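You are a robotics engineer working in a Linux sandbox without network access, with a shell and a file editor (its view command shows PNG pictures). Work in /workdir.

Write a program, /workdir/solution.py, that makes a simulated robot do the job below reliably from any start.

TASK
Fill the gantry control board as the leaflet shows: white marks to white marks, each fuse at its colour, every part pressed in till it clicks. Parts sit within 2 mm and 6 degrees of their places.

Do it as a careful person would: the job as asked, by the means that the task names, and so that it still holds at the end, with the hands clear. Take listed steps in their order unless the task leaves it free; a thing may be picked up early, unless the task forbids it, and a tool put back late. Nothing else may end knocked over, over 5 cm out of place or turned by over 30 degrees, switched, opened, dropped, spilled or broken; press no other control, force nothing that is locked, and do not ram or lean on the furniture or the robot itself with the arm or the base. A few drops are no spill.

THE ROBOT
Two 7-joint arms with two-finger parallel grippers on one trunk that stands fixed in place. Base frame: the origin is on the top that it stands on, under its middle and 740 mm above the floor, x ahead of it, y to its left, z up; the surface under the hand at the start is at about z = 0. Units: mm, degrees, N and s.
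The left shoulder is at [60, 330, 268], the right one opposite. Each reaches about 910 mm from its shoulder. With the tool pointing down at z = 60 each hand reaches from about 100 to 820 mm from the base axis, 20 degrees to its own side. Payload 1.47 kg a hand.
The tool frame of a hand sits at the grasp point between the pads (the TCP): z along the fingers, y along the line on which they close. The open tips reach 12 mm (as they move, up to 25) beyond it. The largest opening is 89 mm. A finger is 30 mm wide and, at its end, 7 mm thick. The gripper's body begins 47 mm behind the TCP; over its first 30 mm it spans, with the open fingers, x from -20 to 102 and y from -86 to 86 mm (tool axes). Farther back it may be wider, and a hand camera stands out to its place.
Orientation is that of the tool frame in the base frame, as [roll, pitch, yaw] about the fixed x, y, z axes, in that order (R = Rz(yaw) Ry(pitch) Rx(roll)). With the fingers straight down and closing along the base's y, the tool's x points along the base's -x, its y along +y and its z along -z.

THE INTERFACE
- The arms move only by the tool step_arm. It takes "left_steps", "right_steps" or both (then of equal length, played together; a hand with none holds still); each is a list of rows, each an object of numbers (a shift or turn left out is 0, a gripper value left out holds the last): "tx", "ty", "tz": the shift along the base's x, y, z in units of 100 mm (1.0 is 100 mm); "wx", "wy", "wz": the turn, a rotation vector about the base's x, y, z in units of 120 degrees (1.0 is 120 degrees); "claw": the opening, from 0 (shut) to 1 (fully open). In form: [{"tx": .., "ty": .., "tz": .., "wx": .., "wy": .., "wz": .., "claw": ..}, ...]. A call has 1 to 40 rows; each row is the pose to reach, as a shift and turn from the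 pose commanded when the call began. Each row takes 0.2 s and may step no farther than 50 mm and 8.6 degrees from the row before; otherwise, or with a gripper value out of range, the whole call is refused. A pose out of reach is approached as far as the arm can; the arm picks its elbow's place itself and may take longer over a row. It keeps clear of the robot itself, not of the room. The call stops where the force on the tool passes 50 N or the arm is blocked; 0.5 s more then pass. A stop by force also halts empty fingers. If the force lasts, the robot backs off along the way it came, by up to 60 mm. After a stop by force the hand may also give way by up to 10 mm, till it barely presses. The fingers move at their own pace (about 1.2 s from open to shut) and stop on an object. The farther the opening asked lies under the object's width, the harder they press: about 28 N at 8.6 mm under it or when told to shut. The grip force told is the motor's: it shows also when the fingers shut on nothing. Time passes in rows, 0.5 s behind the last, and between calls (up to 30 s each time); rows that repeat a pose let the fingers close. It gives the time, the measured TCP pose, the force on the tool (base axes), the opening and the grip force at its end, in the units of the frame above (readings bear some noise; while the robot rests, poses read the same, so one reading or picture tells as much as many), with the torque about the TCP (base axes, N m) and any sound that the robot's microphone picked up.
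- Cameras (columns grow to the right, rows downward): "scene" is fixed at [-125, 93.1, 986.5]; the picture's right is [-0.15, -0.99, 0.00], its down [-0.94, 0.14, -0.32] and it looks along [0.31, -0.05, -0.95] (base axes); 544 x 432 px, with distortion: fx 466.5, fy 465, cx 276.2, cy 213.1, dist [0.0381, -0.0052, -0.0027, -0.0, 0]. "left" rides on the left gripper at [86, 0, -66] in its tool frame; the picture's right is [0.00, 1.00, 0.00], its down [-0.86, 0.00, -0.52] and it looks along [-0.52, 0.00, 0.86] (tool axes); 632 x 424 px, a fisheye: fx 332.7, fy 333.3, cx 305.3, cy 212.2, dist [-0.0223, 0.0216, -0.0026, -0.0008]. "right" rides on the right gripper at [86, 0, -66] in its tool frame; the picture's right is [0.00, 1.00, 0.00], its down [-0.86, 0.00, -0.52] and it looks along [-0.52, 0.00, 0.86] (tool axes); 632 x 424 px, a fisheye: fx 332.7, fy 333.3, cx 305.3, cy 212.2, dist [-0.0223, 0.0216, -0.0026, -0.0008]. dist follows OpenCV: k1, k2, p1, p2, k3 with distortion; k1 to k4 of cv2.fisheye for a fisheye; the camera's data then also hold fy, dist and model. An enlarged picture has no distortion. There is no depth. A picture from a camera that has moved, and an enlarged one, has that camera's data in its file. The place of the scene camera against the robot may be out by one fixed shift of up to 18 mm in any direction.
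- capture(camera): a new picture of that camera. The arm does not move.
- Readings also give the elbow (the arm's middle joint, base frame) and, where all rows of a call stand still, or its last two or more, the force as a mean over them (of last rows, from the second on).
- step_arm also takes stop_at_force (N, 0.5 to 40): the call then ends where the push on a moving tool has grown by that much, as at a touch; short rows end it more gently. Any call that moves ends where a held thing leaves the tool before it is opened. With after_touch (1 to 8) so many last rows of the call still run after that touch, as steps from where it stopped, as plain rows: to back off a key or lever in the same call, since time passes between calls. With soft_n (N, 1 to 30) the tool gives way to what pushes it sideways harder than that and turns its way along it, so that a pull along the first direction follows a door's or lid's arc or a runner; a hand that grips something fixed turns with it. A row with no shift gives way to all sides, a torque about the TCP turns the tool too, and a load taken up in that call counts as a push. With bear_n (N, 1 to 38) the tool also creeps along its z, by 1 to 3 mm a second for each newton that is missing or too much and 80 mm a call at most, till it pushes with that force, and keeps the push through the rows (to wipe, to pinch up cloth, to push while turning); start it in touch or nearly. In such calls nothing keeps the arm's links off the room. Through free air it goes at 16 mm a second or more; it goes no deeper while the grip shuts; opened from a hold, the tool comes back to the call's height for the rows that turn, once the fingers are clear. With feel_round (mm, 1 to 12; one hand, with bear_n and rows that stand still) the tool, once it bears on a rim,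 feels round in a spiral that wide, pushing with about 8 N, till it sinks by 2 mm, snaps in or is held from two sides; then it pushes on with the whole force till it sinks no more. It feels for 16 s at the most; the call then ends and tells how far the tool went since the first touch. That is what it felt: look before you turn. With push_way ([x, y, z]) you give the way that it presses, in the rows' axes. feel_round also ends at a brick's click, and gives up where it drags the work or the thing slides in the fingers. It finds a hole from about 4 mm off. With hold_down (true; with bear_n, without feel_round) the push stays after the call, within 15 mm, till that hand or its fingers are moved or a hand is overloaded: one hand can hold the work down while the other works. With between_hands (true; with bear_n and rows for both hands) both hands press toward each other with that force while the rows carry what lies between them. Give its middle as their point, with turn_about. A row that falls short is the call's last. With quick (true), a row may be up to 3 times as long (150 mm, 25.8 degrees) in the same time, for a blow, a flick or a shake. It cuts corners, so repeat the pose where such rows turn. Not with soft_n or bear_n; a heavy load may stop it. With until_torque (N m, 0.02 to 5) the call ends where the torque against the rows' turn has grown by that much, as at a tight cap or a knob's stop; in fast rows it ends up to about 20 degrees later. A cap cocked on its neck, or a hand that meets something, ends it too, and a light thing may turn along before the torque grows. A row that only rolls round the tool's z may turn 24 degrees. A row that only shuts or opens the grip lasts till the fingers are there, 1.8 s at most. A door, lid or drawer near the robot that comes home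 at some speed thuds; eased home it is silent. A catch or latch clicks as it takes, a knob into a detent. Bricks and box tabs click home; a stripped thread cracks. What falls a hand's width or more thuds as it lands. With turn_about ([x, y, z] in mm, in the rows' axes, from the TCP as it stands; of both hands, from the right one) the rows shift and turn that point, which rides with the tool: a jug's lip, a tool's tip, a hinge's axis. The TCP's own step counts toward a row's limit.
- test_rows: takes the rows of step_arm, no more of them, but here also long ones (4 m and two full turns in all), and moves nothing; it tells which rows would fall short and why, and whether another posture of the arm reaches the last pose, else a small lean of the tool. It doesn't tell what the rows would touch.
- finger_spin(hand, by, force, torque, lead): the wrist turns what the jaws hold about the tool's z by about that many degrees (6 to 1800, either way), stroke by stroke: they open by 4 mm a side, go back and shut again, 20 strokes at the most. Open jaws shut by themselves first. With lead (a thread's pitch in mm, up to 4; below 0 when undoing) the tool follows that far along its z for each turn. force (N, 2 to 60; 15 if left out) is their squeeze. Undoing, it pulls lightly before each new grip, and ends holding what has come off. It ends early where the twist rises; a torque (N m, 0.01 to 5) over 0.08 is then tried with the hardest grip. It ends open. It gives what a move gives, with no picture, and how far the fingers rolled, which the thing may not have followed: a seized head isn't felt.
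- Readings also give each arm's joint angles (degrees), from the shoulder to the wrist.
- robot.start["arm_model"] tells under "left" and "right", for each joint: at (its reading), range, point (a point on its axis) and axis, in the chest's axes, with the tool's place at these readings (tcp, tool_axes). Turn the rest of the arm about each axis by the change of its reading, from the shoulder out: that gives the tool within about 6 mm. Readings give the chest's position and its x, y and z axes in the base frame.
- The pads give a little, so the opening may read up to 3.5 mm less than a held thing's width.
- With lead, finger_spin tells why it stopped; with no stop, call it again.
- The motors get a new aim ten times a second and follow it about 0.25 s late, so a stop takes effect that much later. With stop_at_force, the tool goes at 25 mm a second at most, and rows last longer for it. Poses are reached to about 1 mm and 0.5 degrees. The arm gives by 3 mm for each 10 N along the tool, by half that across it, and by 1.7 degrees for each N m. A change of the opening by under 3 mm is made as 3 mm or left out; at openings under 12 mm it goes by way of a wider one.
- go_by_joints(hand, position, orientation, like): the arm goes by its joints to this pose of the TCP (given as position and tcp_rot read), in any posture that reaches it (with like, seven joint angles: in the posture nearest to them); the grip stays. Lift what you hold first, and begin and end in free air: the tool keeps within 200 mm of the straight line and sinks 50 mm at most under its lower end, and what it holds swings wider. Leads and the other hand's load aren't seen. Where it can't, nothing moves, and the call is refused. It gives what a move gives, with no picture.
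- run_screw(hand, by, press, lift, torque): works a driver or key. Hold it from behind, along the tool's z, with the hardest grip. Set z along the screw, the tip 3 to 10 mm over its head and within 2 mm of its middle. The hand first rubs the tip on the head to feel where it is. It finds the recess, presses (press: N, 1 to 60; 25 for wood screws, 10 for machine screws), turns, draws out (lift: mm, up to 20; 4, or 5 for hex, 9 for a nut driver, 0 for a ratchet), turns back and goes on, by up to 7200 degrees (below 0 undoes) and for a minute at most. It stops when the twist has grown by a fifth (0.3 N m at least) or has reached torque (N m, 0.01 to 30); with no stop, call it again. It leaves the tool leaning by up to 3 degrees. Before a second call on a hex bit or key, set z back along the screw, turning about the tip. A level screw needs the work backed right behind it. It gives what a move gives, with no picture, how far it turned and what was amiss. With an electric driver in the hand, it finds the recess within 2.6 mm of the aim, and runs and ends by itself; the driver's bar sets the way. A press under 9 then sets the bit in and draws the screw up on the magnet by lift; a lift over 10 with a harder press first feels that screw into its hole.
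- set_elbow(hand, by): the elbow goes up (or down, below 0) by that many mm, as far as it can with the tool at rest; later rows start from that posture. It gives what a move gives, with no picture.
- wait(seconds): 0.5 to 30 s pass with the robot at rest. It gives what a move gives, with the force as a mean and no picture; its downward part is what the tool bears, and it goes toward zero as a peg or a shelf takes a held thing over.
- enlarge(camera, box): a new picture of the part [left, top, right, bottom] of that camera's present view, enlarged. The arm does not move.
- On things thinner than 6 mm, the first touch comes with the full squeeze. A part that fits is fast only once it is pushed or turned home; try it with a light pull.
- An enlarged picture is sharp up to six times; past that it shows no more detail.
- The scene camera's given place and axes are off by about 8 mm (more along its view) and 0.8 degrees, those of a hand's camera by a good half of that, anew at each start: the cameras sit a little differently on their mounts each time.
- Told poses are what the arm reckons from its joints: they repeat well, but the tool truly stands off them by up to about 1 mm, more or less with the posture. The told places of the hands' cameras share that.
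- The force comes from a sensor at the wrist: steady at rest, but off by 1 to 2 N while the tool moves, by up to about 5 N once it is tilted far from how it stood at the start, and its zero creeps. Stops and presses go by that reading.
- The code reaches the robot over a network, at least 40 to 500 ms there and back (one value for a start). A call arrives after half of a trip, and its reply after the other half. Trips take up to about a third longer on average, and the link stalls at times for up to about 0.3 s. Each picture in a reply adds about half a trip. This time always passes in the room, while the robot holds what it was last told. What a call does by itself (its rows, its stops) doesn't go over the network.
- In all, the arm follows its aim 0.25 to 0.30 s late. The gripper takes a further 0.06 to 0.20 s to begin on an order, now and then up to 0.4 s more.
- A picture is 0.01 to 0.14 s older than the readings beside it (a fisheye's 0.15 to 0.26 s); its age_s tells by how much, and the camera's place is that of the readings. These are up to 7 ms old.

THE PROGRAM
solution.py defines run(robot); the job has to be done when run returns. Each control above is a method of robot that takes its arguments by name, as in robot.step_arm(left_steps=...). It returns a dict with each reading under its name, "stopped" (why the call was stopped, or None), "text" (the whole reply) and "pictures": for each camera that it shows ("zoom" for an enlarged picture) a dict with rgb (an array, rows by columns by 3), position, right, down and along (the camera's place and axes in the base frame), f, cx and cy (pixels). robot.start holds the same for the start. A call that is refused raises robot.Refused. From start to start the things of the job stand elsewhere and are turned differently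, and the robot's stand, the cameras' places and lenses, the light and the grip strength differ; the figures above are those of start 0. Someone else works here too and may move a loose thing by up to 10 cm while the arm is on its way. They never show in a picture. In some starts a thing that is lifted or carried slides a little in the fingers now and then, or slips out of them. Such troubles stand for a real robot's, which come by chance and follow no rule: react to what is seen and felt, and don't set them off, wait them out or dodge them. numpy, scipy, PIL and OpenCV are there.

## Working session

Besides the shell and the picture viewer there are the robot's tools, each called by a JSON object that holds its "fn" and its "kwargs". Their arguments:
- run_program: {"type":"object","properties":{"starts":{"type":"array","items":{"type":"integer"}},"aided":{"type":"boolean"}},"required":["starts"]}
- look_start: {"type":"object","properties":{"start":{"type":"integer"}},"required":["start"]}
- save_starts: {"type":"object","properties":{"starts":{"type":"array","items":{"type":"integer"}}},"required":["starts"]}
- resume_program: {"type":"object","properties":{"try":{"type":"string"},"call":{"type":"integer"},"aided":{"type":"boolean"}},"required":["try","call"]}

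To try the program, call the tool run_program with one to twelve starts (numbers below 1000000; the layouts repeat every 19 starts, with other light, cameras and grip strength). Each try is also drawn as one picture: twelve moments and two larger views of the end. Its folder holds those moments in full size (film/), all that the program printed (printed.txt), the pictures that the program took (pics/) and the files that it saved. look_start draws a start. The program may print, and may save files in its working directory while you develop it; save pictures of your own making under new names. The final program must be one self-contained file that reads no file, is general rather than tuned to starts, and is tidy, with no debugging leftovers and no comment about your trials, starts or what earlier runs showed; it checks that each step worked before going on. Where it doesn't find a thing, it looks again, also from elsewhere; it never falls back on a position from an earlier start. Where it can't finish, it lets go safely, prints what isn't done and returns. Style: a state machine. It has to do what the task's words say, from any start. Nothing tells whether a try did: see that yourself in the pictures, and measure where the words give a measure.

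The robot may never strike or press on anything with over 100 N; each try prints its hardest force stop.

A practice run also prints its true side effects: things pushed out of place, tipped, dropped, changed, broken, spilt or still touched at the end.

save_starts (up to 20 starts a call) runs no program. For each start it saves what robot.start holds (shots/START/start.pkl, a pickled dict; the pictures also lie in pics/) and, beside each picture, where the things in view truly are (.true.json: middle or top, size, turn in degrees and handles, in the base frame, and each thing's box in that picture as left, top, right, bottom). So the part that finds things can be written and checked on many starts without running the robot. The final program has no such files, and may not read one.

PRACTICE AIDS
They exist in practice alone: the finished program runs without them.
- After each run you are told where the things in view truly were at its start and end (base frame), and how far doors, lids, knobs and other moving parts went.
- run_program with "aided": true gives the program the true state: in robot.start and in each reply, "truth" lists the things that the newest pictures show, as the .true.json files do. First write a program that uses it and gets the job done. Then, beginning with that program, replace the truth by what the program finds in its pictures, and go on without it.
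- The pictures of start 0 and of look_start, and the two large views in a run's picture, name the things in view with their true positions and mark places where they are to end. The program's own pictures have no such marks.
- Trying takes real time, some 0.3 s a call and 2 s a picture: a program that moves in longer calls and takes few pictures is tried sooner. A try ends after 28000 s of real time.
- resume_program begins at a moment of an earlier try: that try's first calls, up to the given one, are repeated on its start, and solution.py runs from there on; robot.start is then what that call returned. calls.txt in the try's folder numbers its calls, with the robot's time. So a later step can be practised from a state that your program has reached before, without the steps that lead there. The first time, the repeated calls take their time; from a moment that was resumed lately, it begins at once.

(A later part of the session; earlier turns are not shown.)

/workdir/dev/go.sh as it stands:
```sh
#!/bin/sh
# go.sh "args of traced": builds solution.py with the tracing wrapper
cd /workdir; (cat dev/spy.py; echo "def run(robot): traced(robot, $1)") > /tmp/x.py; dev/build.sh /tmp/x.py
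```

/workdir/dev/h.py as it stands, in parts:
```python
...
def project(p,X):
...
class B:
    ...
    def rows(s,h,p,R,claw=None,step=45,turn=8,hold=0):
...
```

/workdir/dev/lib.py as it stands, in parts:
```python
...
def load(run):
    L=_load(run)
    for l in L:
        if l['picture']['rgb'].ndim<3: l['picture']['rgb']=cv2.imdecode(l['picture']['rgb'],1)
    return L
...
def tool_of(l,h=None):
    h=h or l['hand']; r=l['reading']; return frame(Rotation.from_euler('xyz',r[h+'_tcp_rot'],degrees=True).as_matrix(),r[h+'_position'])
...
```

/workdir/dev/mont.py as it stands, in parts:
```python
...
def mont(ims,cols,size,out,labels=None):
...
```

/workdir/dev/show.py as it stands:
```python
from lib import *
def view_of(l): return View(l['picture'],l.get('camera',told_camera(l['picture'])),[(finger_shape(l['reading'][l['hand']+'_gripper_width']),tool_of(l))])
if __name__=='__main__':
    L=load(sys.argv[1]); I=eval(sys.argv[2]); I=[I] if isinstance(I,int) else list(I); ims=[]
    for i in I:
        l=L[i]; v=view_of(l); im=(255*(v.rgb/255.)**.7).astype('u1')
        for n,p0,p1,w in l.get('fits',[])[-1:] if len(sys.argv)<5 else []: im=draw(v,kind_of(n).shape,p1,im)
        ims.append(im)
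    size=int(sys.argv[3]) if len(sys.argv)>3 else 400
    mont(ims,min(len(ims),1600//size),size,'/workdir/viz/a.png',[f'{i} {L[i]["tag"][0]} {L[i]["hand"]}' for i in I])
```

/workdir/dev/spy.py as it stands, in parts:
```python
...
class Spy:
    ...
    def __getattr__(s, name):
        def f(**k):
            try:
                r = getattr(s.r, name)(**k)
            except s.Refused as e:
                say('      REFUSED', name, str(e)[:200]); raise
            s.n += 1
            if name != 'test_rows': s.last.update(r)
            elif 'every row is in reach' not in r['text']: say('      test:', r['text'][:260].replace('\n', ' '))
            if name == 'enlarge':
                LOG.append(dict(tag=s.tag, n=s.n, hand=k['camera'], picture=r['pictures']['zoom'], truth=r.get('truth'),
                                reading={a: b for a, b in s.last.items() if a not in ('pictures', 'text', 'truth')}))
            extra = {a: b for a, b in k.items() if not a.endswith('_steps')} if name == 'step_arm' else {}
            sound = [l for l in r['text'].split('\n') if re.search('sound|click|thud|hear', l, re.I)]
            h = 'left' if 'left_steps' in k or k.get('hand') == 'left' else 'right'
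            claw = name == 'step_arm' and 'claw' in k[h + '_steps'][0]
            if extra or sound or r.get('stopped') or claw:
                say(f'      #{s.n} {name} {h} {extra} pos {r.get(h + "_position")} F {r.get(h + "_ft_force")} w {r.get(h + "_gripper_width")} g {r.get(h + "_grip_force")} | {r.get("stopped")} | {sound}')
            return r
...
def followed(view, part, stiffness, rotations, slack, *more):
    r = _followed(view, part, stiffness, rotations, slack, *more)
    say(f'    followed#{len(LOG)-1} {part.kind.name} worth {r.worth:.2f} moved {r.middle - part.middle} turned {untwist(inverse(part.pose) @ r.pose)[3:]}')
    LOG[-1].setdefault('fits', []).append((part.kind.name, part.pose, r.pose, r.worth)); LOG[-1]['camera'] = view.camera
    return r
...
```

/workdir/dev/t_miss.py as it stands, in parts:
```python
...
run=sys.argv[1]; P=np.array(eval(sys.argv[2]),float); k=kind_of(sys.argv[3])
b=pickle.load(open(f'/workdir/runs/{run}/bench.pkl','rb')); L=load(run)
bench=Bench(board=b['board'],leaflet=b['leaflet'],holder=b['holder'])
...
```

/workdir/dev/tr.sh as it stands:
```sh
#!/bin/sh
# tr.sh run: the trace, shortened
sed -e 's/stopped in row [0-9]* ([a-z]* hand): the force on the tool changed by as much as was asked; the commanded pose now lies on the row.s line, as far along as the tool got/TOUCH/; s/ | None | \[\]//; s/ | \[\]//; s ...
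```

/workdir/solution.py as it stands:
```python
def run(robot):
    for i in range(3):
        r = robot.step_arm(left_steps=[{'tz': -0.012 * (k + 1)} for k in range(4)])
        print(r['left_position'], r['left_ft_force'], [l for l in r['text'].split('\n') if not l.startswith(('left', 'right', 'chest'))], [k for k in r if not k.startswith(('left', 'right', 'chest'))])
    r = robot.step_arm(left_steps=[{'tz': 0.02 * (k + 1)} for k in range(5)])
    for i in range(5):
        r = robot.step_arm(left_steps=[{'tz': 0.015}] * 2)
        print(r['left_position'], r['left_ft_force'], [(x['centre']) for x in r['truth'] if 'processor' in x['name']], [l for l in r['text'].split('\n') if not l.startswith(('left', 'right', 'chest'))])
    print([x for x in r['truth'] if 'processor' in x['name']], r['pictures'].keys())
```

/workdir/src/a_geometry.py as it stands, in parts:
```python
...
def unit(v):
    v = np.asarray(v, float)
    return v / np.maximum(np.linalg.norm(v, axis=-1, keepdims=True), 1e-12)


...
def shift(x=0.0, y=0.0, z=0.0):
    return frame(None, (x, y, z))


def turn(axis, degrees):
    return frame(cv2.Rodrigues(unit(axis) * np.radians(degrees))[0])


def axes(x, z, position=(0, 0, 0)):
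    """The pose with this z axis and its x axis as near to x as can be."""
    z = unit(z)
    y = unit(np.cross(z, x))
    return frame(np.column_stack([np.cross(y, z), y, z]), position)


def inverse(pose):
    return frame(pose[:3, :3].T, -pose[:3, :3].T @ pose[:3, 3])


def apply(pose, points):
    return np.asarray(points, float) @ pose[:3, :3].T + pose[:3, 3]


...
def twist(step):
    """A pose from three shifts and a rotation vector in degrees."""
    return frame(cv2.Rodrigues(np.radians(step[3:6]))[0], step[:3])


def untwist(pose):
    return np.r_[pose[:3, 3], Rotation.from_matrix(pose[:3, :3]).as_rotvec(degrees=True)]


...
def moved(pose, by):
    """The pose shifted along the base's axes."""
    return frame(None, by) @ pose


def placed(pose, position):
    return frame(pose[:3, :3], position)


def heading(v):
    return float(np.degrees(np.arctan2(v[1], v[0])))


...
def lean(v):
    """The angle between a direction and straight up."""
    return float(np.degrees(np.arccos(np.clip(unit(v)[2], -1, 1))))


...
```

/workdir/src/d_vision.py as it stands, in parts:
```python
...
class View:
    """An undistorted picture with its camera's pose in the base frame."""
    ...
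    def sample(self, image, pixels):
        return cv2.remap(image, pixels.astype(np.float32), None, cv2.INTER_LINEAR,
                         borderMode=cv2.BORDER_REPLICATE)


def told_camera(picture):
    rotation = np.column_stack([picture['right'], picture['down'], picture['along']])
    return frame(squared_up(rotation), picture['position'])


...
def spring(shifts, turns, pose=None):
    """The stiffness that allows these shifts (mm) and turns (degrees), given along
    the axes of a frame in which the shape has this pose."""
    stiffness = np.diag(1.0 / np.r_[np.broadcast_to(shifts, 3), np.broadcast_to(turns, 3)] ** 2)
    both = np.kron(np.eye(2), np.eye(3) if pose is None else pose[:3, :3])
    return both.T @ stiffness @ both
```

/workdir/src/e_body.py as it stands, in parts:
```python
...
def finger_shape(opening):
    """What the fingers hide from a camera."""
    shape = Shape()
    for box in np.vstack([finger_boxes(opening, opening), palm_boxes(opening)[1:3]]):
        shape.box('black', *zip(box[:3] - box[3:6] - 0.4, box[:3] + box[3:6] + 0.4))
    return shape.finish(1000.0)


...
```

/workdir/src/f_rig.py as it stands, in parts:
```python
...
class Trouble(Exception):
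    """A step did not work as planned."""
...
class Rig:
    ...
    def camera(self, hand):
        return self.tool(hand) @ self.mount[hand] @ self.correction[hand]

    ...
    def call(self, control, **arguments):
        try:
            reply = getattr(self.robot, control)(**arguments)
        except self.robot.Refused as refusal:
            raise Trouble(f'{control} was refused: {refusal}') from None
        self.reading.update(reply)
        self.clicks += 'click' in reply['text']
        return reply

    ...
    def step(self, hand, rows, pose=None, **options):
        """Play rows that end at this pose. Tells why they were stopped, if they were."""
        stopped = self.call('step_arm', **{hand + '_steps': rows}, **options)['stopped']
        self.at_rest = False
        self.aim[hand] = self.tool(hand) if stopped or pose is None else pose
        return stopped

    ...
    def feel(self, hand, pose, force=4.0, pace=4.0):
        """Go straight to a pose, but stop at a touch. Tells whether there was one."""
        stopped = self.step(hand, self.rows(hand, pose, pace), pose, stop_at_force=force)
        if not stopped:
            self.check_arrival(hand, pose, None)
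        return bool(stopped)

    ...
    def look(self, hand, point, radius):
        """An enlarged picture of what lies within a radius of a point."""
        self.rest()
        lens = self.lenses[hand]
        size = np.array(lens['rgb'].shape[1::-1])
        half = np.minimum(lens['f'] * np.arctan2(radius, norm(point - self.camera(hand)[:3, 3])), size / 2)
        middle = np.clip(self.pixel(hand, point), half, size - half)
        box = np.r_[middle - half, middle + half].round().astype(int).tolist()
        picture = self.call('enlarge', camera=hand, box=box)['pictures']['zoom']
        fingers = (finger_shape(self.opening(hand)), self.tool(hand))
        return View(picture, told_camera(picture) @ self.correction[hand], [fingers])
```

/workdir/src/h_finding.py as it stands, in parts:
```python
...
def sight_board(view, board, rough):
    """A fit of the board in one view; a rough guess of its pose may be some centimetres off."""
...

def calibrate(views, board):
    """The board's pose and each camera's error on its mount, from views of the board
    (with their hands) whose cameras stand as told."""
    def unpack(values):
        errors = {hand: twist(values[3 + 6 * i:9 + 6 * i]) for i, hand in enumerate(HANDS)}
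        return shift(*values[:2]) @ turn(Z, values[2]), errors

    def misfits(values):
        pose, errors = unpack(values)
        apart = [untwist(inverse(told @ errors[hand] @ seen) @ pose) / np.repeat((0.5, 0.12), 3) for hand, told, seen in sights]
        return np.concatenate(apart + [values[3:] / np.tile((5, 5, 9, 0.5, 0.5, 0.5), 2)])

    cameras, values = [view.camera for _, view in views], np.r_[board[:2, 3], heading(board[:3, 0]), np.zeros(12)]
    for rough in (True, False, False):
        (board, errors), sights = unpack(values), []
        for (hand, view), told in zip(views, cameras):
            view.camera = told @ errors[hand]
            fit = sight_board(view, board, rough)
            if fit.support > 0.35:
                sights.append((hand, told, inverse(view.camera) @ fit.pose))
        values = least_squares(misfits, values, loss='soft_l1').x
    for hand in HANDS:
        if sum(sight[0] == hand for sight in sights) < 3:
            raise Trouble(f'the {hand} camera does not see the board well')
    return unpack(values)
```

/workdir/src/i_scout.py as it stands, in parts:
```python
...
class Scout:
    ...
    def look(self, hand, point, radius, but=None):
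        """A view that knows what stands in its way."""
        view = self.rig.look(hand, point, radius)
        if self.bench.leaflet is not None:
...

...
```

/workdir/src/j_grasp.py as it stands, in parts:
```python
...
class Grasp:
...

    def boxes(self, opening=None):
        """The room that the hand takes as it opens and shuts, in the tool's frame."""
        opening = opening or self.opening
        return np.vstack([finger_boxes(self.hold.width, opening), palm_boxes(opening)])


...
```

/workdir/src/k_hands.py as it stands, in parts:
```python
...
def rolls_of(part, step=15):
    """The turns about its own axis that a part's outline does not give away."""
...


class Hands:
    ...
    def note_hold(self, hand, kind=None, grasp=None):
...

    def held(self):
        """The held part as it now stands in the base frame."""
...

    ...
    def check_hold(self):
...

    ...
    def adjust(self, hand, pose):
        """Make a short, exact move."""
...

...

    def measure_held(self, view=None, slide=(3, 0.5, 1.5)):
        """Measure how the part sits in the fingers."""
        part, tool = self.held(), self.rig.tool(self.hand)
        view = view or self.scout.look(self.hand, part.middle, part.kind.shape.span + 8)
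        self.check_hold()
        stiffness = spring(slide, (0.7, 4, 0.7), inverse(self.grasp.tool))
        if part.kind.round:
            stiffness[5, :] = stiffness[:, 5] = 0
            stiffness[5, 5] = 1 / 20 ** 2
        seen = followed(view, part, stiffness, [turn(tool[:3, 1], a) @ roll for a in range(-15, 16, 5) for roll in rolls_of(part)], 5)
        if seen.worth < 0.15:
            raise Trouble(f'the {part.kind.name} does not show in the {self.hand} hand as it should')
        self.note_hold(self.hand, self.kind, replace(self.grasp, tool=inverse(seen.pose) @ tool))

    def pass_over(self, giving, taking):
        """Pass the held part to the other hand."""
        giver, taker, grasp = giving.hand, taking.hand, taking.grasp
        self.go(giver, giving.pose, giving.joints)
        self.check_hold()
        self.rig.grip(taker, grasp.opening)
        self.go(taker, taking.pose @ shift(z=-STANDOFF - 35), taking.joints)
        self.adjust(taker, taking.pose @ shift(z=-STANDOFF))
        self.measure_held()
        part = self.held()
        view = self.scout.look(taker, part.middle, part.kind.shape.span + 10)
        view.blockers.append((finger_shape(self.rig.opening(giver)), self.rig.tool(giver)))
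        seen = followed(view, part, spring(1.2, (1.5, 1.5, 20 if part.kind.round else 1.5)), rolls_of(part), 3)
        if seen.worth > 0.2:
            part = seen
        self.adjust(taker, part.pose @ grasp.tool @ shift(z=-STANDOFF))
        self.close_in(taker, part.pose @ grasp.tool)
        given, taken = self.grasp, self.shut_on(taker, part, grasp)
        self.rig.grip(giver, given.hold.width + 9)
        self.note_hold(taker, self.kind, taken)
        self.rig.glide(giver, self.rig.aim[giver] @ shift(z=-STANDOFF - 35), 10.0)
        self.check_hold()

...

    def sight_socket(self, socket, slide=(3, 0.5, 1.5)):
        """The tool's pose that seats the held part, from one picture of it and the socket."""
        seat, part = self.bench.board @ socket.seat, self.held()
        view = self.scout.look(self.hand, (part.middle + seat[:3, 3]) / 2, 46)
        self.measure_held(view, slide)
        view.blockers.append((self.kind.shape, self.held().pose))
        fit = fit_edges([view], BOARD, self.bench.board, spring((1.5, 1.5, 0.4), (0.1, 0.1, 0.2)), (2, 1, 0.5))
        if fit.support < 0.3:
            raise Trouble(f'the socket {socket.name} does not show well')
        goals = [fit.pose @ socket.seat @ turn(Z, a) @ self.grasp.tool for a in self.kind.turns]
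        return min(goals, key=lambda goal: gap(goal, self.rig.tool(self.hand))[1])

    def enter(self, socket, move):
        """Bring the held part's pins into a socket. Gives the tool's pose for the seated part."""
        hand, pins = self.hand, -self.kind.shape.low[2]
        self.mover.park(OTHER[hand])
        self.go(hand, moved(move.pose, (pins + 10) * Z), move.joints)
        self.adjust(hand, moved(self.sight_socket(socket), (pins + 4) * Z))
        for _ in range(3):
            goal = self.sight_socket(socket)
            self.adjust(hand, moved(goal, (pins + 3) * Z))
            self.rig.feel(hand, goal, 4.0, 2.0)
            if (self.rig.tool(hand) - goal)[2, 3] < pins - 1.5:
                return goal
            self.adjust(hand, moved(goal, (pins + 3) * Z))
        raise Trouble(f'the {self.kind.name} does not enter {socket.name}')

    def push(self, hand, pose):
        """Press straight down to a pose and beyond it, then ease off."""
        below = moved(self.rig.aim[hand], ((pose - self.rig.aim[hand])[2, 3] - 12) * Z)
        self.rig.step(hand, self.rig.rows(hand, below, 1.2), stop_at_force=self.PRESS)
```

{"fn": "resume_program", "kwargs": {"try": "016_start4", "call": 97, "aided": true}}

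```text
start 4: the program ran to its end; ended at 139 s after 9 calls; force stops 0; side effects: cb processor is still touched; picture: runs/018_start4/film.png
truly, at the start (base frame, mm): purple stepper driver middle [368.0, 275.0, 12.0], turned -123.0 degrees; green terminal block middle [449.0, -266.0, 12.0], turned 97.0 degrees; purple stepper driver middle [424.0, 258.0, 12.0], turned 77.0 degrees; green terminal block middle [403.0, -23.0, 7.0], turned 89.0 degrees; purple stepper driver middle [167.0, 234.0, 12.0], turned 119.0 degrees; green terminal block middle [426.0, -159.0, 12.0], turned -113.0 degrees; red fuse middle [132.0, 13.0, 3.0], turned 177.0 degrees; blue fuse middle [246.0, -140.0, 3.0], turned 121.0 degrees; yellow fuse middle [153.0, -71.0, 3.0], turned -120.0 degrees; black relay middle [301.0, 215.0, 18.0], turned 177.0 degrees; black relay middle [239.0, 209.0, 18.0], turned -5.0 degrees; blue processor module middle [483.0, 329.0, 10.0], turned 140.0 degrees; brown capacitor middle [438.0, -80.0, 9.0], turned 39.0 degrees; control board leaflet middle [577.0, 33.0, 133.0], turned -90.0 degrees; pink parts holder middle [335.0, -195.0, 8.0], turned -90.0 degrees; dark output flange middle [302.0, 550.0, 26.0], turned -80.0 degrees
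truly, at the end (base frame, mm): purple stepper driver middle [368.0, 275.0, 12.0], turned -123.0 degrees; green terminal block middle [449.0, -266.0, 12.0], turned 97.0 degrees; purple stepper driver middle [424.0, 258.0, 12.0], turned 77.0 degrees; green terminal block middle [403.0, -23.0, 7.0], turned 89.0 degrees; purple stepper driver middle [167.0, 234.0, 12.0], turned 119.0 degrees; green terminal block middle [426.0, -159.0, 12.0], turned -113.0 degrees; red fuse middle [132.0, 13.0, 3.0], turned 177.0 degrees; blue fuse middle [246.0, -140.0, 3.0], turned 121.0 degrees; yellow fuse middle [153.0, -71.0, 3.0], turned -120.0 degrees; black relay middle [301.0, 215.0, 18.0], turned 177.0 degrees; black relay middle [239.0, 209.0, 18.0], turned -5.0 degrees; blue processor module middle [316.0, -58.0, 33.0], turned -90.0 degrees; brown capacitor middle [438.0, -80.0, 9.0], turned 39.0 degrees; pink parts holder middle [335.0, -195.0, 8.0], turned -90.0 degrees; control board leaflet middle [577.0, 33.0, 133.0], turned -90.0 degrees; pink puzzle piece middle [340.0, -475.0, 16.0], turned 176.0 degrees
[314.9, -59.3, 55.5] [0.1, 2.9, 8.2] ['time: 129.3'] ['stopped', 'text', 'time', 'truth', 'pictures']
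[315.1, -59.3, 53.7] [-3.1, 5.8, 15.1] ['time: 130.7'] ['stopped', 'text', 'time', 'truth', 'pictures']
[315.2, -59.1, 51.0] [-3.5, 8.5, 20.0] ['time: 132.1', 'heard: snap'] ['stopped', 'text', 'time', 'heard', 'truth', 'pictures']
[315.2, -58.8, 51.0] [2.5, -2.7, -5.9] [[317.0, -58.0, 24.0]] ['time: 134.7']
[315.2, -58.8, 51.0] [3.5, -3.6, -8.4] [[317.0, -58.0, 24.0]] ['time: 135.6']
[315.0, -58.8, 51.5] [3.9, -4.5, -10.1] [[317.0, -58.0, 25.0]] ['time: 136.6']
[314.7, -59.1, 52.1] [4.2, -5.4, -12.0] [[317.0, -58.0, 25.0]] ['time: 137.6']
[314.4, -59.0, 59.5] [0.3, 0.1, 0.4] [[316.0, -58.0, 33.0]] ['time: 138.7', 'heard: pop']
[{'name': 'blue processor module', 'centre': [316.0, -58.0, 33.0], 'size': [22.0, 50.0, 19.0], 'yaw': -90.0, 'tilt': 1, 'foot_top_z': [23.0, 42.0]}] dict_keys([])
```

```bash
cd /workdir/dev; python show.py 016_start4 '(23,24,25)' 530
```

```text
(no output)
```

View /workdir/viz/a.png

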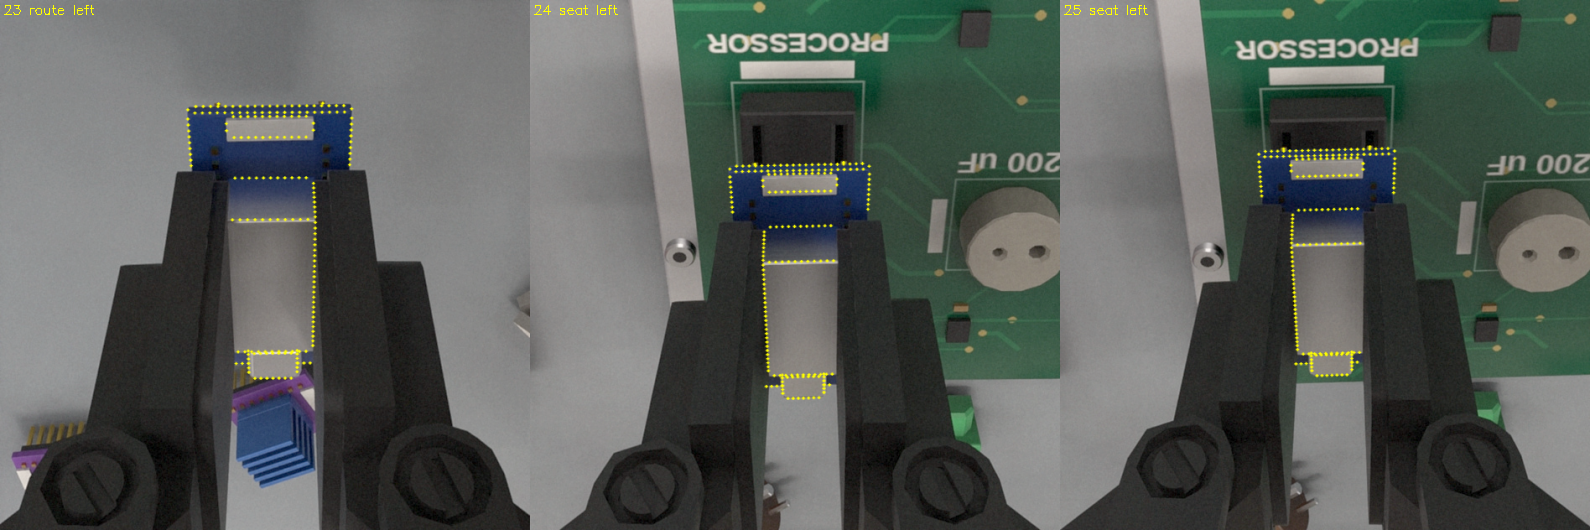

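```bash
cd /workdir/dev; cat > /tmp/t.py <<'E'
import sys; sys.path.insert(0,'/workdir/dev')
from show import *
L=load('016_start4'); ims=[]
for i in (23,24,25,26):
    l=L[i]; v=view_of(l); T=tool_of(l); print(i,untwist(inverse(T)@v.camera), v.f, v.centre, l['picture'].get('age_s'), (inverse(T)@l['fits'][-1][2])[:3,3])
    # rectify onto the tool plane x=15
    g=np.stack(np.meshgrid([15.],np.arange(-25,25,.125),np.arange(35,-15,-.125),indexing='ij'),-1)[0].transpose(1,0,2)
    im=v.sample(v.rgb,v.project(apply(T,g))); im=(255*(im/255.)**.5).astype('u1')
    for y in (-13.3,-6.3,6.3,13.3): im[::4,int((y+25)*8)]=(255,255,0)
    im[int((35-24.9)*8),::4]=(255,255,0); ims.append(im)
mont(ims,4,400,'/workdir/viz/a.png')
E
python /tmp/t.py
```

```text
23 [ 93.69   1.61 -73.49 -24.46 -24.21  87.81] 1083.2 [340.1  59.1] 0.229 [-1.37 -0.39 30.89]
24 [ 93.14   2.49 -73.5  -24.57 -24.36  87.79] 924.6 [336.9 140.1] 0.258 [-2.36  0.45 30.83]
25 [ 92.93   2.39 -73.63 -24.53 -24.28  87.78] 897.0 [333.3 123.5] 0.238 [-2.16  0.54 30.6 ]
26 [ 93.34   2.33 -73.79 -24.52 -24.27  87.81] 891.9 [335. 126.] 0.253 [-1.81  0.47 30.6 ]
```

View /workdir/viz/a.png

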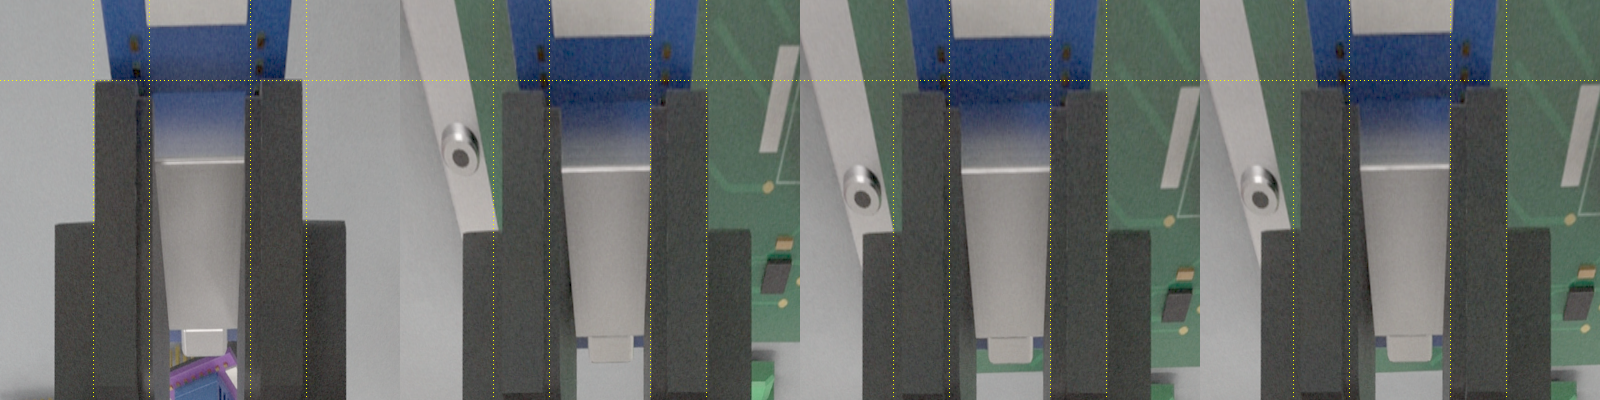

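```bash
cd /workdir/dev; cat > /tmp/t.py <<'E'
import sys; sys.path.insert(0,'/workdir/dev')
from show import *
L=load('016_start4')
for h in HANDS:
  S=[l for l in L if l['hand']==h]; M=np.array([apply(inverse(tool_of(l)),l['picture']['position']) for l in S]); m=M.mean(0); print(h,m,M.std(0))
  for l,x in zip(S,M):
    T=tool_of(l); print(l['n'],l['tag'][0],T[:3,3],round(heading(T[:3,0])),round(lean(-T[:3,2])),x-m,T[:3,:3]@(x-m), l['reading'][h+'_tcp_rot'])
E
python /tmp/t.py; cat ../start0/pics/000_left.json | tr -d ' \n' | cut -c1-700
```

```text
left [ 86.32   0.11 -66.15] [0.38 0.36 0.17]
8 survey [214.5 453.4 314.2] -79 40 [-0.39 -0.08 -0.18] [ 0.05  0.43 -0.11] [161.4, -35.7, -78.9]
11 survey [340.  453.3 325.7] -90 37 [-0.49 -0.2  -0.09] [ 0.19  0.45 -0.22] [179.9, -37.1, -89.8]
14 survey [530.3 453.2 325.6] -90 37 [-0.37 -0.19 -0.25] [ 0.19  0.45 -0.02] [179.9, -37.1, -89.8]
17 survey [529.9 238.5 325.6] -90 37 [-0.53 -0.18 -0.06] [ 0.18  0.46 -0.27] [179.8, -37.2, -89.8]
20 survey [339.8 238.5 325.2] -90 37 [-0.21 -0.28 -0.32] [0.28 0.36 0.13] [179.8, -37.2, -89.8]
23 survey [158.4 209.4 325.2] 180 37 [ 0.19  0.52 -0.02] [-0.14  0.52  0.13] [-179.9, -37.2, 179.7]
63 survey [218.4  51.4 175.1] 144 0 [ 0.36  0.39 -0.05] [-0.06  0.53  0.05] [179.9, -0.2, 144.1]
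66 survey [219.   28.4 174.4] -144 0 [-0.21  0.18 -0.1 ] [0.07 0.27 0.1 ] [179.8, -0.1, -144.0]
69 survey [241.1  20.8 174.8] -72 0 [-0.49 -0.51  0.34] [ 0.34  0.62 -0.35] [179.9, -0.2, -72.1]
72 survey [254.5  40.3 174.9] 0 0 [ 0.4  -0.54  0.2 ] [ 0.4   0.54 -0.2 ] [179.9, -0.1, 0.1]
75 survey [240.8  59.1 174.8] 72 0 [0.33 0.12 0.04] [ 0.21  0.28 -0.04] [-179.9, 0.0, 72.0]
79 approach [483.  331.5  62.9] 50 1 [ 0.56 -0.38 -0.07] [0.07 0.67 0.06] [179.2, 0.2, 49.9]
87 route [483.5 330.3  76.8] 50 1 [ 0.64 -0.44  0.23] [ 0.07  0.77 -0.24] [179.2, 0.2, 49.9]
92 seat [315.3 -58.   67.3] 180 0 [0.07 0.44 0.2 ] [-0.07  0.44 -0.19] [179.7, 0.1, 180.0]
95 seat [314.8 -59.3  60.8] -180 2 [-0.13  0.33  0.08] [ 0.13  0.34 -0.07] [178.4, 0.1, -180.0]
100 seat [315.3 -58.9  59.6] 180 2 [ 0.28  0.28 -0.08] [-0.28  0.28  0.09] [178.4, 0.6, 179.5]
105 seat [315.2 -58.9  59.6] 180 1 [-0.01  0.55  0.14] [ 0.01  0.55 -0.13] [178.9, 0.6, 179.6]
right [ 86.46  -0.32 -66.22] [0.58 0.47 0.31]
27 survey [158.3  -5.2 325.2] 180 37 [ 0.33 -0.13  0.47] [-0.55 -0.13 -0.17] [-179.7, -37.3, 179.8]
30 survey [368.7  -4.7 325.4] -180 37 [0.6  0.1  0.48] [-0.77  0.1  -0.02] [-179.9, -37.2, -180.0]
33 survey [529.6 -33.5 325.9] 90 37 [-0.37 -0.32 -0.2 ] [-0.32 -0.42 -0.07] [179.9, -37.1, 90.1]
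36 survey [ 529.5 -248.4  325.7] 90 37 [-0.49 -0.22 -0.54] [-0.22 -0.72  0.13] [179.9, -37.1, 90.1]
39 survey [ 339.4 -248.6  325. ] 90 37 [-0.54 -0.43 -0.39] [-0.43 -0.67 -0.02] [180.0, -37.4, 89.9]
42 survey [ 158.2 -219.5  324.8] -180 37 [ 0.89 -0.07  0.2 ] [-0.83 -0.07  0.38] [179.9, -37.4, -179.8]
45 survey [218.3  27.9 175.2] -144 0 [0.56 0.48 0.01] [-0.74  0.06 -0.01] [179.9, 0.2, -144.2]
48 survey [218.9  51.9 175. ] 144 0 [ 0.41 -0.66 -0.23] [-0.72 -0.3   0.23] [-179.8, 0.1, 144.1]
51 survey [241.3  59.2 174.7] 72 0 [-0.64 -0.35  0.12] [-0.53 -0.5  -0.11] [180.0, 0.2, 71.9]
54 survey [254.9  40.  175.4] 0 0 [-0.89  0.83  0.02] [-0.89 -0.83 -0.01] [179.9, 0.2, 0.0]
57 survey [241.1  20.9 175. ] -72 0 [0.14 0.77 0.06] [-0.69 -0.37 -0.07] [-179.9, 0.1, -71.9]
{"position":[262.8,177.4,418.5],"right":[0.0011,1.0,-0.0009],"down":[0.8558,-0.0005,0.5173],"along":[0.5173,-0.0012,-0.8558],"f":332.7,"cx":305.3,"cy":212.2,"fy":333.3,"dist":[-0.0223,0.0216,-0.0026,-0.0008],"model":"fisheye","age_s":0.155}
```

```bash
cd /workdir/dev; cat > /tmp/t.py <<'E'
import sys; sys.path.insert(0,'/workdir/dev')
from show import *
for run in ('016_start4','014_start6','014_start11'):
  L=load(run); b=pickle.load(open(f'/workdir/runs/{run}/bench.pkl','rb')); S=[l for l in L if l['tag'] in('survey',('survey',None))][12:]
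  V=[(l['hand'],View(l['picture'],told_camera(l['picture']),[(finger_shape(88.7),tool_of(l))])) for l in S]
  board,corr=calibrate(V,b['board']); seen=[inverse(v.camera)@sight_board(v,board,False).pose for _,v in V]
  for mode in ('told','toolpos','tool'):
    out=[]
    for h in HANDS:
      C=[]
      for l,sn in zip(S,seen):
        if l['hand']!=h: continue
        t=told_camera(l['picture']); tt=tool_of(l)@CAMERA_IN_TOOL
        C.append(({'told':t,'toolpos':placed(t,tt[:3,3]),'tool':tt}[mode],sn))
      def f(x): return np.concatenate([untwist(inverse(shift(*x[:2])@turn(Z,x[2]))@c@twist(x[3:])@sn)/np.repeat((.3,.1),3) for c,sn in C])
      x=least_squares(f,np.r_[board[:2,3],np.zeros(7)]).x; r=f(x).reshape(-1,6)*np.repeat((.3,.1),3)
      out.append(f'{h} {x[:3]} {r.std(0)}')
    print(run,mode,*out)
E
python /tmp/t.py
```

```text
016_start4 told left [256.27 -15.26 -69.04] [0.52 0.28 0.25 0.08 0.15 0.03] right [292.97  28.88 -10.15] [0.06 0.06 0.19 0.03 0.13 0.01]
016_start4 toolpos left [235.66 -19.59 -89.1 ] [0.63 0.31 0.15 0.09 0.16 0.03] right [293.74  29.54  -9.88] [0.09 0.1  0.14 0.03 0.13 0.01]
016_start4 tool left [256.24 -15.63 -68.55] [0.78 0.37 0.09 0.07 0.11 0.03] right [293.91  46.3    6.55] [0.09 0.1  0.04 0.04 0.12 0.03]
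014_start6 told left [293.71  46.4    6.  ] [0.05 0.05 0.14 0.04 0.13 0.04] right [293.62  52.49  12.76] [0.13 0.05 0.08 0.04 0.12 0.02]
014_start6 toolpos left [292.93  51.    10.42] [0.09 0.08 0.16 0.04 0.13 0.04] right [294.45  47.85   7.63] [0.12 0.1  0.13 0.04 0.12 0.02]
014_start6 tool left [294.91  41.1    0.94] [0.11 0.11 0.2  0.06 0.14 0.02] right [290.79  58.76  18.54] [0.15 0.11 0.16 0.05 0.13 0.04]
014_start11 told left [345.15  38.97  -0.72] [0.05 0.05 0.09 0.04 0.06 0.02] right [344.38  52.73   7.  ] [0.09 0.08 0.09 0.04 0.11 0.04]
014_start11 toolpos left [345.28  37.21  -1.55] [0.09 0.07 0.07 0.03 0.06 0.02] right [343.76  59.02  10.02] [0.12 0.1  0.15 0.03 0.11 0.04]
014_start11 tool left [344.37  26.81  -7.11] [0.04 0.03 0.12 0.03 0.07 0.03] right [344.98  28.58  -5.96] [0.15 0.12 0.14 0.06 0.09 0.05]
```

```bash
cd /workdir; python - <<'E'
p='src/f_rig.py'; s=open(p).read()
s=s.replace("return View(picture, told_camera(picture) @ self.correction[hand], [fingers])","return View(picture, self.camera(hand), [fingers])")
s=s.replace("self.clicks += 'click' in reply['text']","self.clicks += any(word in str(reply.get('heard')) for word in ('snap', 'click'))")
open(p,'w').write(s)
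p='src/h_finding.py'; s=open(p).read()
i=s.index('def calibrate(')
s=s[:i]+'''def calibrate(views, board):
    """The board's pose and each camera's error on its mount, from views of the board (with their
    hands) whose cameras stand as told. Each arm may also misjudge its own place a little."""
    def unpack(values):
        return shift(*values[:2]) @ turn(Z, values[2]), dict(zip(HANDS, values[3:].reshape(2, 9)))

    def misfits(values):
        pose, errors = unpack(values)
        apart = [untwist(inverse(moved(told, errors[hand][6:]) @ twist(errors[hand]) @ seen) @ pose)
                 for hand, told, seen in sights]
        return np.r_[(np.array(apart) / np.repeat((0.25, 0.12), 3)).ravel(),
                     values[3:] / np.tile((5, 5, 9, 0.5, 0.5, 0.5, 0.7, 0.7, 0.1), 2)]

    cameras, values = [view.camera for _, view in views], np.r_[board[:2, 3], heading(board[:3, 0]), np.zeros(18)]
    for rough in (True, False, False):
        (board, errors), sights = unpack(values), []
        for (hand, view), told in zip(views, cameras):
            view.camera = moved(told, errors[hand][6:]) @ twist(errors[hand])
            fit = sight_board(view, board, rough)
            if fit.support > 0.35:
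                sights.append((hand, told, inverse(view.camera) @ fit.pose))
        if any(sum(sight[0] == hand for sight in sights) < 2 for hand in HANDS):
            raise Trouble('the cameras do not see the board well')
        values = least_squares(misfits, values, loss='soft_l1').x
    board, errors = unpack(values)
    return board, {hand: twist(errors[hand]) for hand in HANDS}
'''
open(p,'w').write(s)
E
cd dev; cat > /tmp/t.py <<'E'
import sys; sys.path.insert(0,'/workdir/dev')
from show import *
for run in ('016_start4','014_start6','014_start11'):
  L=load(run); b=pickle.load(open(f'/workdir/runs/{run}/bench.pkl','rb')); S=[l for l in L if l['tag'] in('survey',('survey',None))][12:]
  print(max(gap(told_camera(l['picture']),tool_of(l)@CAMERA_IN_TOOL)[1] for l in L))
  V=[(l['hand'],View(l['picture'],tool_of(l)@CAMERA_IN_TOOL,[(finger_shape(88.7),tool_of(l))])) for l in S]
  board,corr=calibrate(V,b['board']@shift(4,-5)); print(board[:3,3],heading(board[:3,0]),[untwist(c) for c in corr.values()])
  for h,v in V:
      f=sight_board(v,board,False); r=untwist(inverse(board)@f.pose)
      if np.abs(r[:3]).max()>.3 or f.support<.65: print(h,round(f.support,2),r)
E
python /tmp/t.py
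```

```text
0.22099131953464696
[294.76  39.84   0.  ] 0.15467167074659047 [array([  1.9 ,  -2.09, -10.27,   0.16,   0.07,   0.24]), array([-0.29,  2.61, -3.78, -0.42,  0.04, -0.17])]
left 0.74 [-0.1  -0.37 -0.03 -0.15  0.17  0.04]
0.21009209127955333
[295.35  40.08   0.  ] 0.18195543927116337 [array([ -1.06,   0.83, -11.04,   0.11,   0.15,   0.55]), array([ 2.74, -2.27,  7.57,  0.08,  0.36, -0.16])]
0.22678774912811694
[345.22  40.35   0.  ] 0.06412752928246618 [array([-3.1 , -2.33, -4.58, -0.27,  0.22,  0.18]), array([ 0.02,  1.08,  5.68, -0.05,  0.11,  0.1 ])]
right 0.7 [ 0.31 -0.13  0.04  0.   -0.12 -0.09]
```

```bash
cd /workdir; python - <<'E'
p='src/e_body.py'; s=open(p).read()
s=s.replace("box[:3] - box[3:6] - 0.4, box[:3] + box[3:6] + 0.4","box[:3] - box[3:6] - 1.0, box[:3] + box[3:6] + 1.0")
open(p,'w').write(s)
p='src/j_grasp.py'; s=open(p).read()
s=s.replace('''    def boxes(self, opening=None):''','''    def squared(self, kind):
        """The grasp with the pads flat on the held faces and those midway between them."""
        closing = self.tool[:3, 1]
        across = unit(closing * ((1, 1, 0) if kind.round else np.eye(3)[self.hold.axis]))
        position = self.tool[:3, 3] + across * (across @ (self.hold.middle - self.tool[:3, 3]))
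        along = unit(np.cross(self.tool[:3, 0], across))
        face = apply(turn(Z, heading(across) - 90), self.hold.points) if kind.round else self.face
        return replace(self, tool=axes(np.cross(across, along), along, position), face=face)

    def boxes(self, opening=None):''')
open(p,'w').write(s)
p='src/k_hands.py'; s=open(p).read()
i=s.index("    def measure_held"); j=s.index("    def pass_over")
s=s[:i]+'''    def measure_held(self, view=None):
        """Measure how the part sits in the fingers."""
        self.grasp = self.grasp.squared(self.kind)
        part, tool = self.held(), self.rig.tool(self.hand)
        view = view or self.scout.look(self.hand, part.middle, part.kind.shape.span + 8)
        self.check_hold()
        stiffness = spring((2, 0.5, 0.7), (0.2, 3, 0.2), inverse(self.grasp.tool))
        if part.kind.round:
            stiffness[5, :] = stiffness[:, 5] = 0
            stiffness[5, 5] = 1 / 20 ** 2
        seen = followed(view, part, stiffness, [turn(tool[:3, 1], a) @ roll for a in range(-15, 16, 5) for roll in rolls_of(part)], 5)
        if seen.worth < 0.15:
            raise Trouble(f'the {part.kind.name} does not show in the {self.hand} hand as it should')
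        self.note_hold(self.hand, self.kind, replace(self.grasp, tool=inverse(seen.pose) @ tool))

'''+s[j:]
s=s.replace("def sight_socket(self, socket, slide=(3, 0.5, 1.5)):","def sight_socket(self, socket):").replace("self.measure_held(view, slide)","self.measure_held(view)")
i=s.index("        for _ in range(3):\n            goal = self.sight_socket")
s=s[:i]+'''        for _ in range(3):
            goal, clicks = self.sight_socket(socket), self.rig.clicks
            self.adjust(hand, moved(goal, (pins + 3) * Z))
            self.rig.feel(hand, goal, 4.0, 2.0)
            for force in (10, 16, 22, 28):
                self.push(hand, goal, force)
                if self.rig.clicks > clicks:
                    return goal
            self.adjust(hand, moved(goal, (pins + 3) * Z))
        raise Trouble(f'the {self.kind.name} does not enter {socket.name}')

    def push(self, hand, pose, force):
        """Press straight down to a pose and beyond it with this force, then ease off."""
        below = moved(self.rig.aim[hand], ((pose - self.rig.aim[hand])[2, 3] - 0.6 * force) * Z)
        if not self.rig.step(hand, self.rig.rows(hand, below, 1.2), below, stop_at_force=force):
            self.adjust(hand, self.rig.tool(hand))
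'''
open(p,'w').write(s)
p='dev/spy.py'; s=open(p).read()
s=s.replace("sound = [l for l in r['text'].split('\\n') if re.search('sound|click|thud|hear', l, re.I)]","sound = r.get('heard') or []")
open(p,'w').write(s)
E
dev/go.sh ""; uptime
```

```text
2072 solution.py
 08:31:41 up  1:53,  0 users,  load average: 0.17, 0.08, 0.08
```

{"fn": "run_program", "kwargs": {"starts": [4], "aided": true}}

```text
start 4: the program ran to its end; ended at 136 s after 99 calls; force stops 0; side effects: cb processor is still touched; picture: runs/019_start4/film.png
truly, at the start (base frame, mm): purple stepper driver middle [368.0, 275.0, 12.0], turned -123.0 degrees; green terminal block middle [449.0, -266.0, 12.0], turned 97.0 degrees; purple stepper driver middle [424.0, 258.0, 12.0], turned 77.0 degrees; green terminal block middle [403.0, -23.0, 7.0], turned 89.0 degrees; purple stepper driver middle [167.0, 234.0, 12.0], turned 119.0 degrees; green terminal block middle [426.0, -159.0, 12.0], turned -113.0 degrees; red fuse middle [132.0, 13.0, 3.0], turned 177.0 degrees; blue fuse middle [246.0, -140.0, 3.0], turned 121.0 degrees; yellow fuse middle [153.0, -71.0, 3.0], turned -120.0 degrees; black relay middle [301.0, 215.0, 18.0], turned 177.0 degrees; black relay middle [239.0, 209.0, 18.0], turned -5.0 degrees; blue processor module middle [483.0, 329.0, 10.0], turned 140.0 degrees; brown capacitor middle [438.0, -80.0, 9.0], turned 39.0 degrees; control board leaflet middle [577.0, 33.0, 133.0], turned -90.0 degrees; pink parts holder middle [335.0, -195.0, 8.0], turned -90.0 degrees; dark output flange middle [302.0, 550.0, 26.0], turned -80.0 degrees
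truly, at the end (base frame, mm): purple stepper driver middle [368.0, 275.0, 12.0], turned -123.0 degrees; green terminal block middle [449.0, -266.0, 12.0], turned 97.0 degrees; purple stepper driver middle [424.0, 258.0, 12.0], turned 77.0 degrees; green terminal block middle [403.0, -23.0, 7.0], turned 89.0 degrees; purple stepper driver middle [167.0, 234.0, 12.0], turned 119.0 degrees; green terminal block middle [426.0, -159.0, 12.0], turned -113.0 degrees; red fuse middle [132.0, 13.0, 3.0], turned 177.0 degrees; blue fuse middle [246.0, -140.0, 3.0], turned 121.0 degrees; yellow fuse middle [153.0, -71.0, 3.0], turned -120.0 degrees; black relay middle [301.0, 215.0, 18.0], turned 177.0 degrees; black relay middle [239.0, 209.0, 18.0], turned -5.0 degrees; blue processor module middle [317.0, -58.0, 24.0], turned -90.0 degrees; brown capacitor middle [438.0, -80.0, 9.0], turned 39.0 degrees; pink parts holder middle [335.0, -195.0, 8.0], turned -90.0 degrees; control board leaflet middle [577.0, 33.0, 133.0], turned -90.0 degrees; pink puzzle piece middle [340.0, -475.0, 16.0], turned 176.0 degrees
Traceback (most recent call last):
  File "solution.py", line 2066, in traced
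    try: job.run()
         ~~~~~~~^^
  File "solution.py", line 1918, in run
    state = state()
  File "solution.py", line 2058, in w
    try: return f()
                ~^^
  File "solution.py", line 1980, in seat
    hands.push(hands.hand, goal)
    ~~~~~~~~~~^^^^^^^^^^^^^^^^^^
TypeError: Hands.push() missing 1 required positional argument: 'force'

time 135.8 real 122 seated 0
```

```bash
cd /workdir; dev/tr.sh 019_start4 | grep -v "^ #.*{} pos" | cut -c1-170 | head -150
```

```text
[0 t=0 real=0] begin None
[2 t=2 real=1] survey None
[75 t=87 real=89] choose None
[75 t=87 real=89] locate PROCESSOR
[75 t=87 real=89] approach PROCESSOR
 plan [482.74 329.89 9.57] ('left', 0.3, 'hold1 w12 +13 z[0. 0. -1.] x[-1. 0. -0.] tip[-1. 0. 6.11] A172')
 followed#22 processor worth 0.64 moved [0.5 -1.12 -0.3] turned [0.09 -0.08 0.05]
[79 t=110 real=100] pick PROCESSOR
 #82 left {'saf': 4.0} pos [483.4, 330.1, 36.3] F [-0.2, 0.3, 0.4] w 25.2 g 0.1
[85 t=116 real=104] route PROCESSOR
 followed#23 processor worth 0.46 moved [-0.4 -0.39 0.16] turned [-0.03 -0.03 -0.01]
[87 t=117 real=106] seat PROCESSOR
 followed#24 processor worth 0.50 moved [0.05 -0.09 -0.06] turned [-0.03 -0.2 0.03]
 goal [315.04 -58.2 50.76] from here [-0.41 0.21 -16.04 -0.06 -0.37 -0.17] hold1 w12 +13 z[-0. 0. -1.] x[-1. 0. 0.] tip[-1.96 0.09 5.74] A191
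 followed#25 processor worth 0.50 moved [-0.13 -0.15 0.06] turned [-0.01 0.34 -0.07]
 goal [315.02 -58.19 50.57] from here [0.18 -0.01 -10.33 -0.01 0.4 -0.08] hold1 w12 +13 z[0. 0. -1.] x[-1. -0. -0.] tip[-1.84 0.15 5.67] A191
 #96 left {'saf': 4.0} pos [315.3, -58.0, 56.1] F [0.0, -0.4, -0.1] w 12.6 g 28.1 | TOUCH
 #97 left {'saf': 10} pos [315.5, -58.0, 55.7] F [0.1, 0.0, 0.7] w 12.6 g 28.0 | TOUCH
 #98 left {'saf': 16} pos [315.1, -58.1, 54.6] F [0.0, -0.6, -0.7] w 12.6 g 27.9 | TOUCH
 #99 left {'saf': 22} pos [315.6, -58.4, 50.7] F [-0.2, 0.4, 0.3] w 12.6 g 27.8 | TOUCH | snap
```

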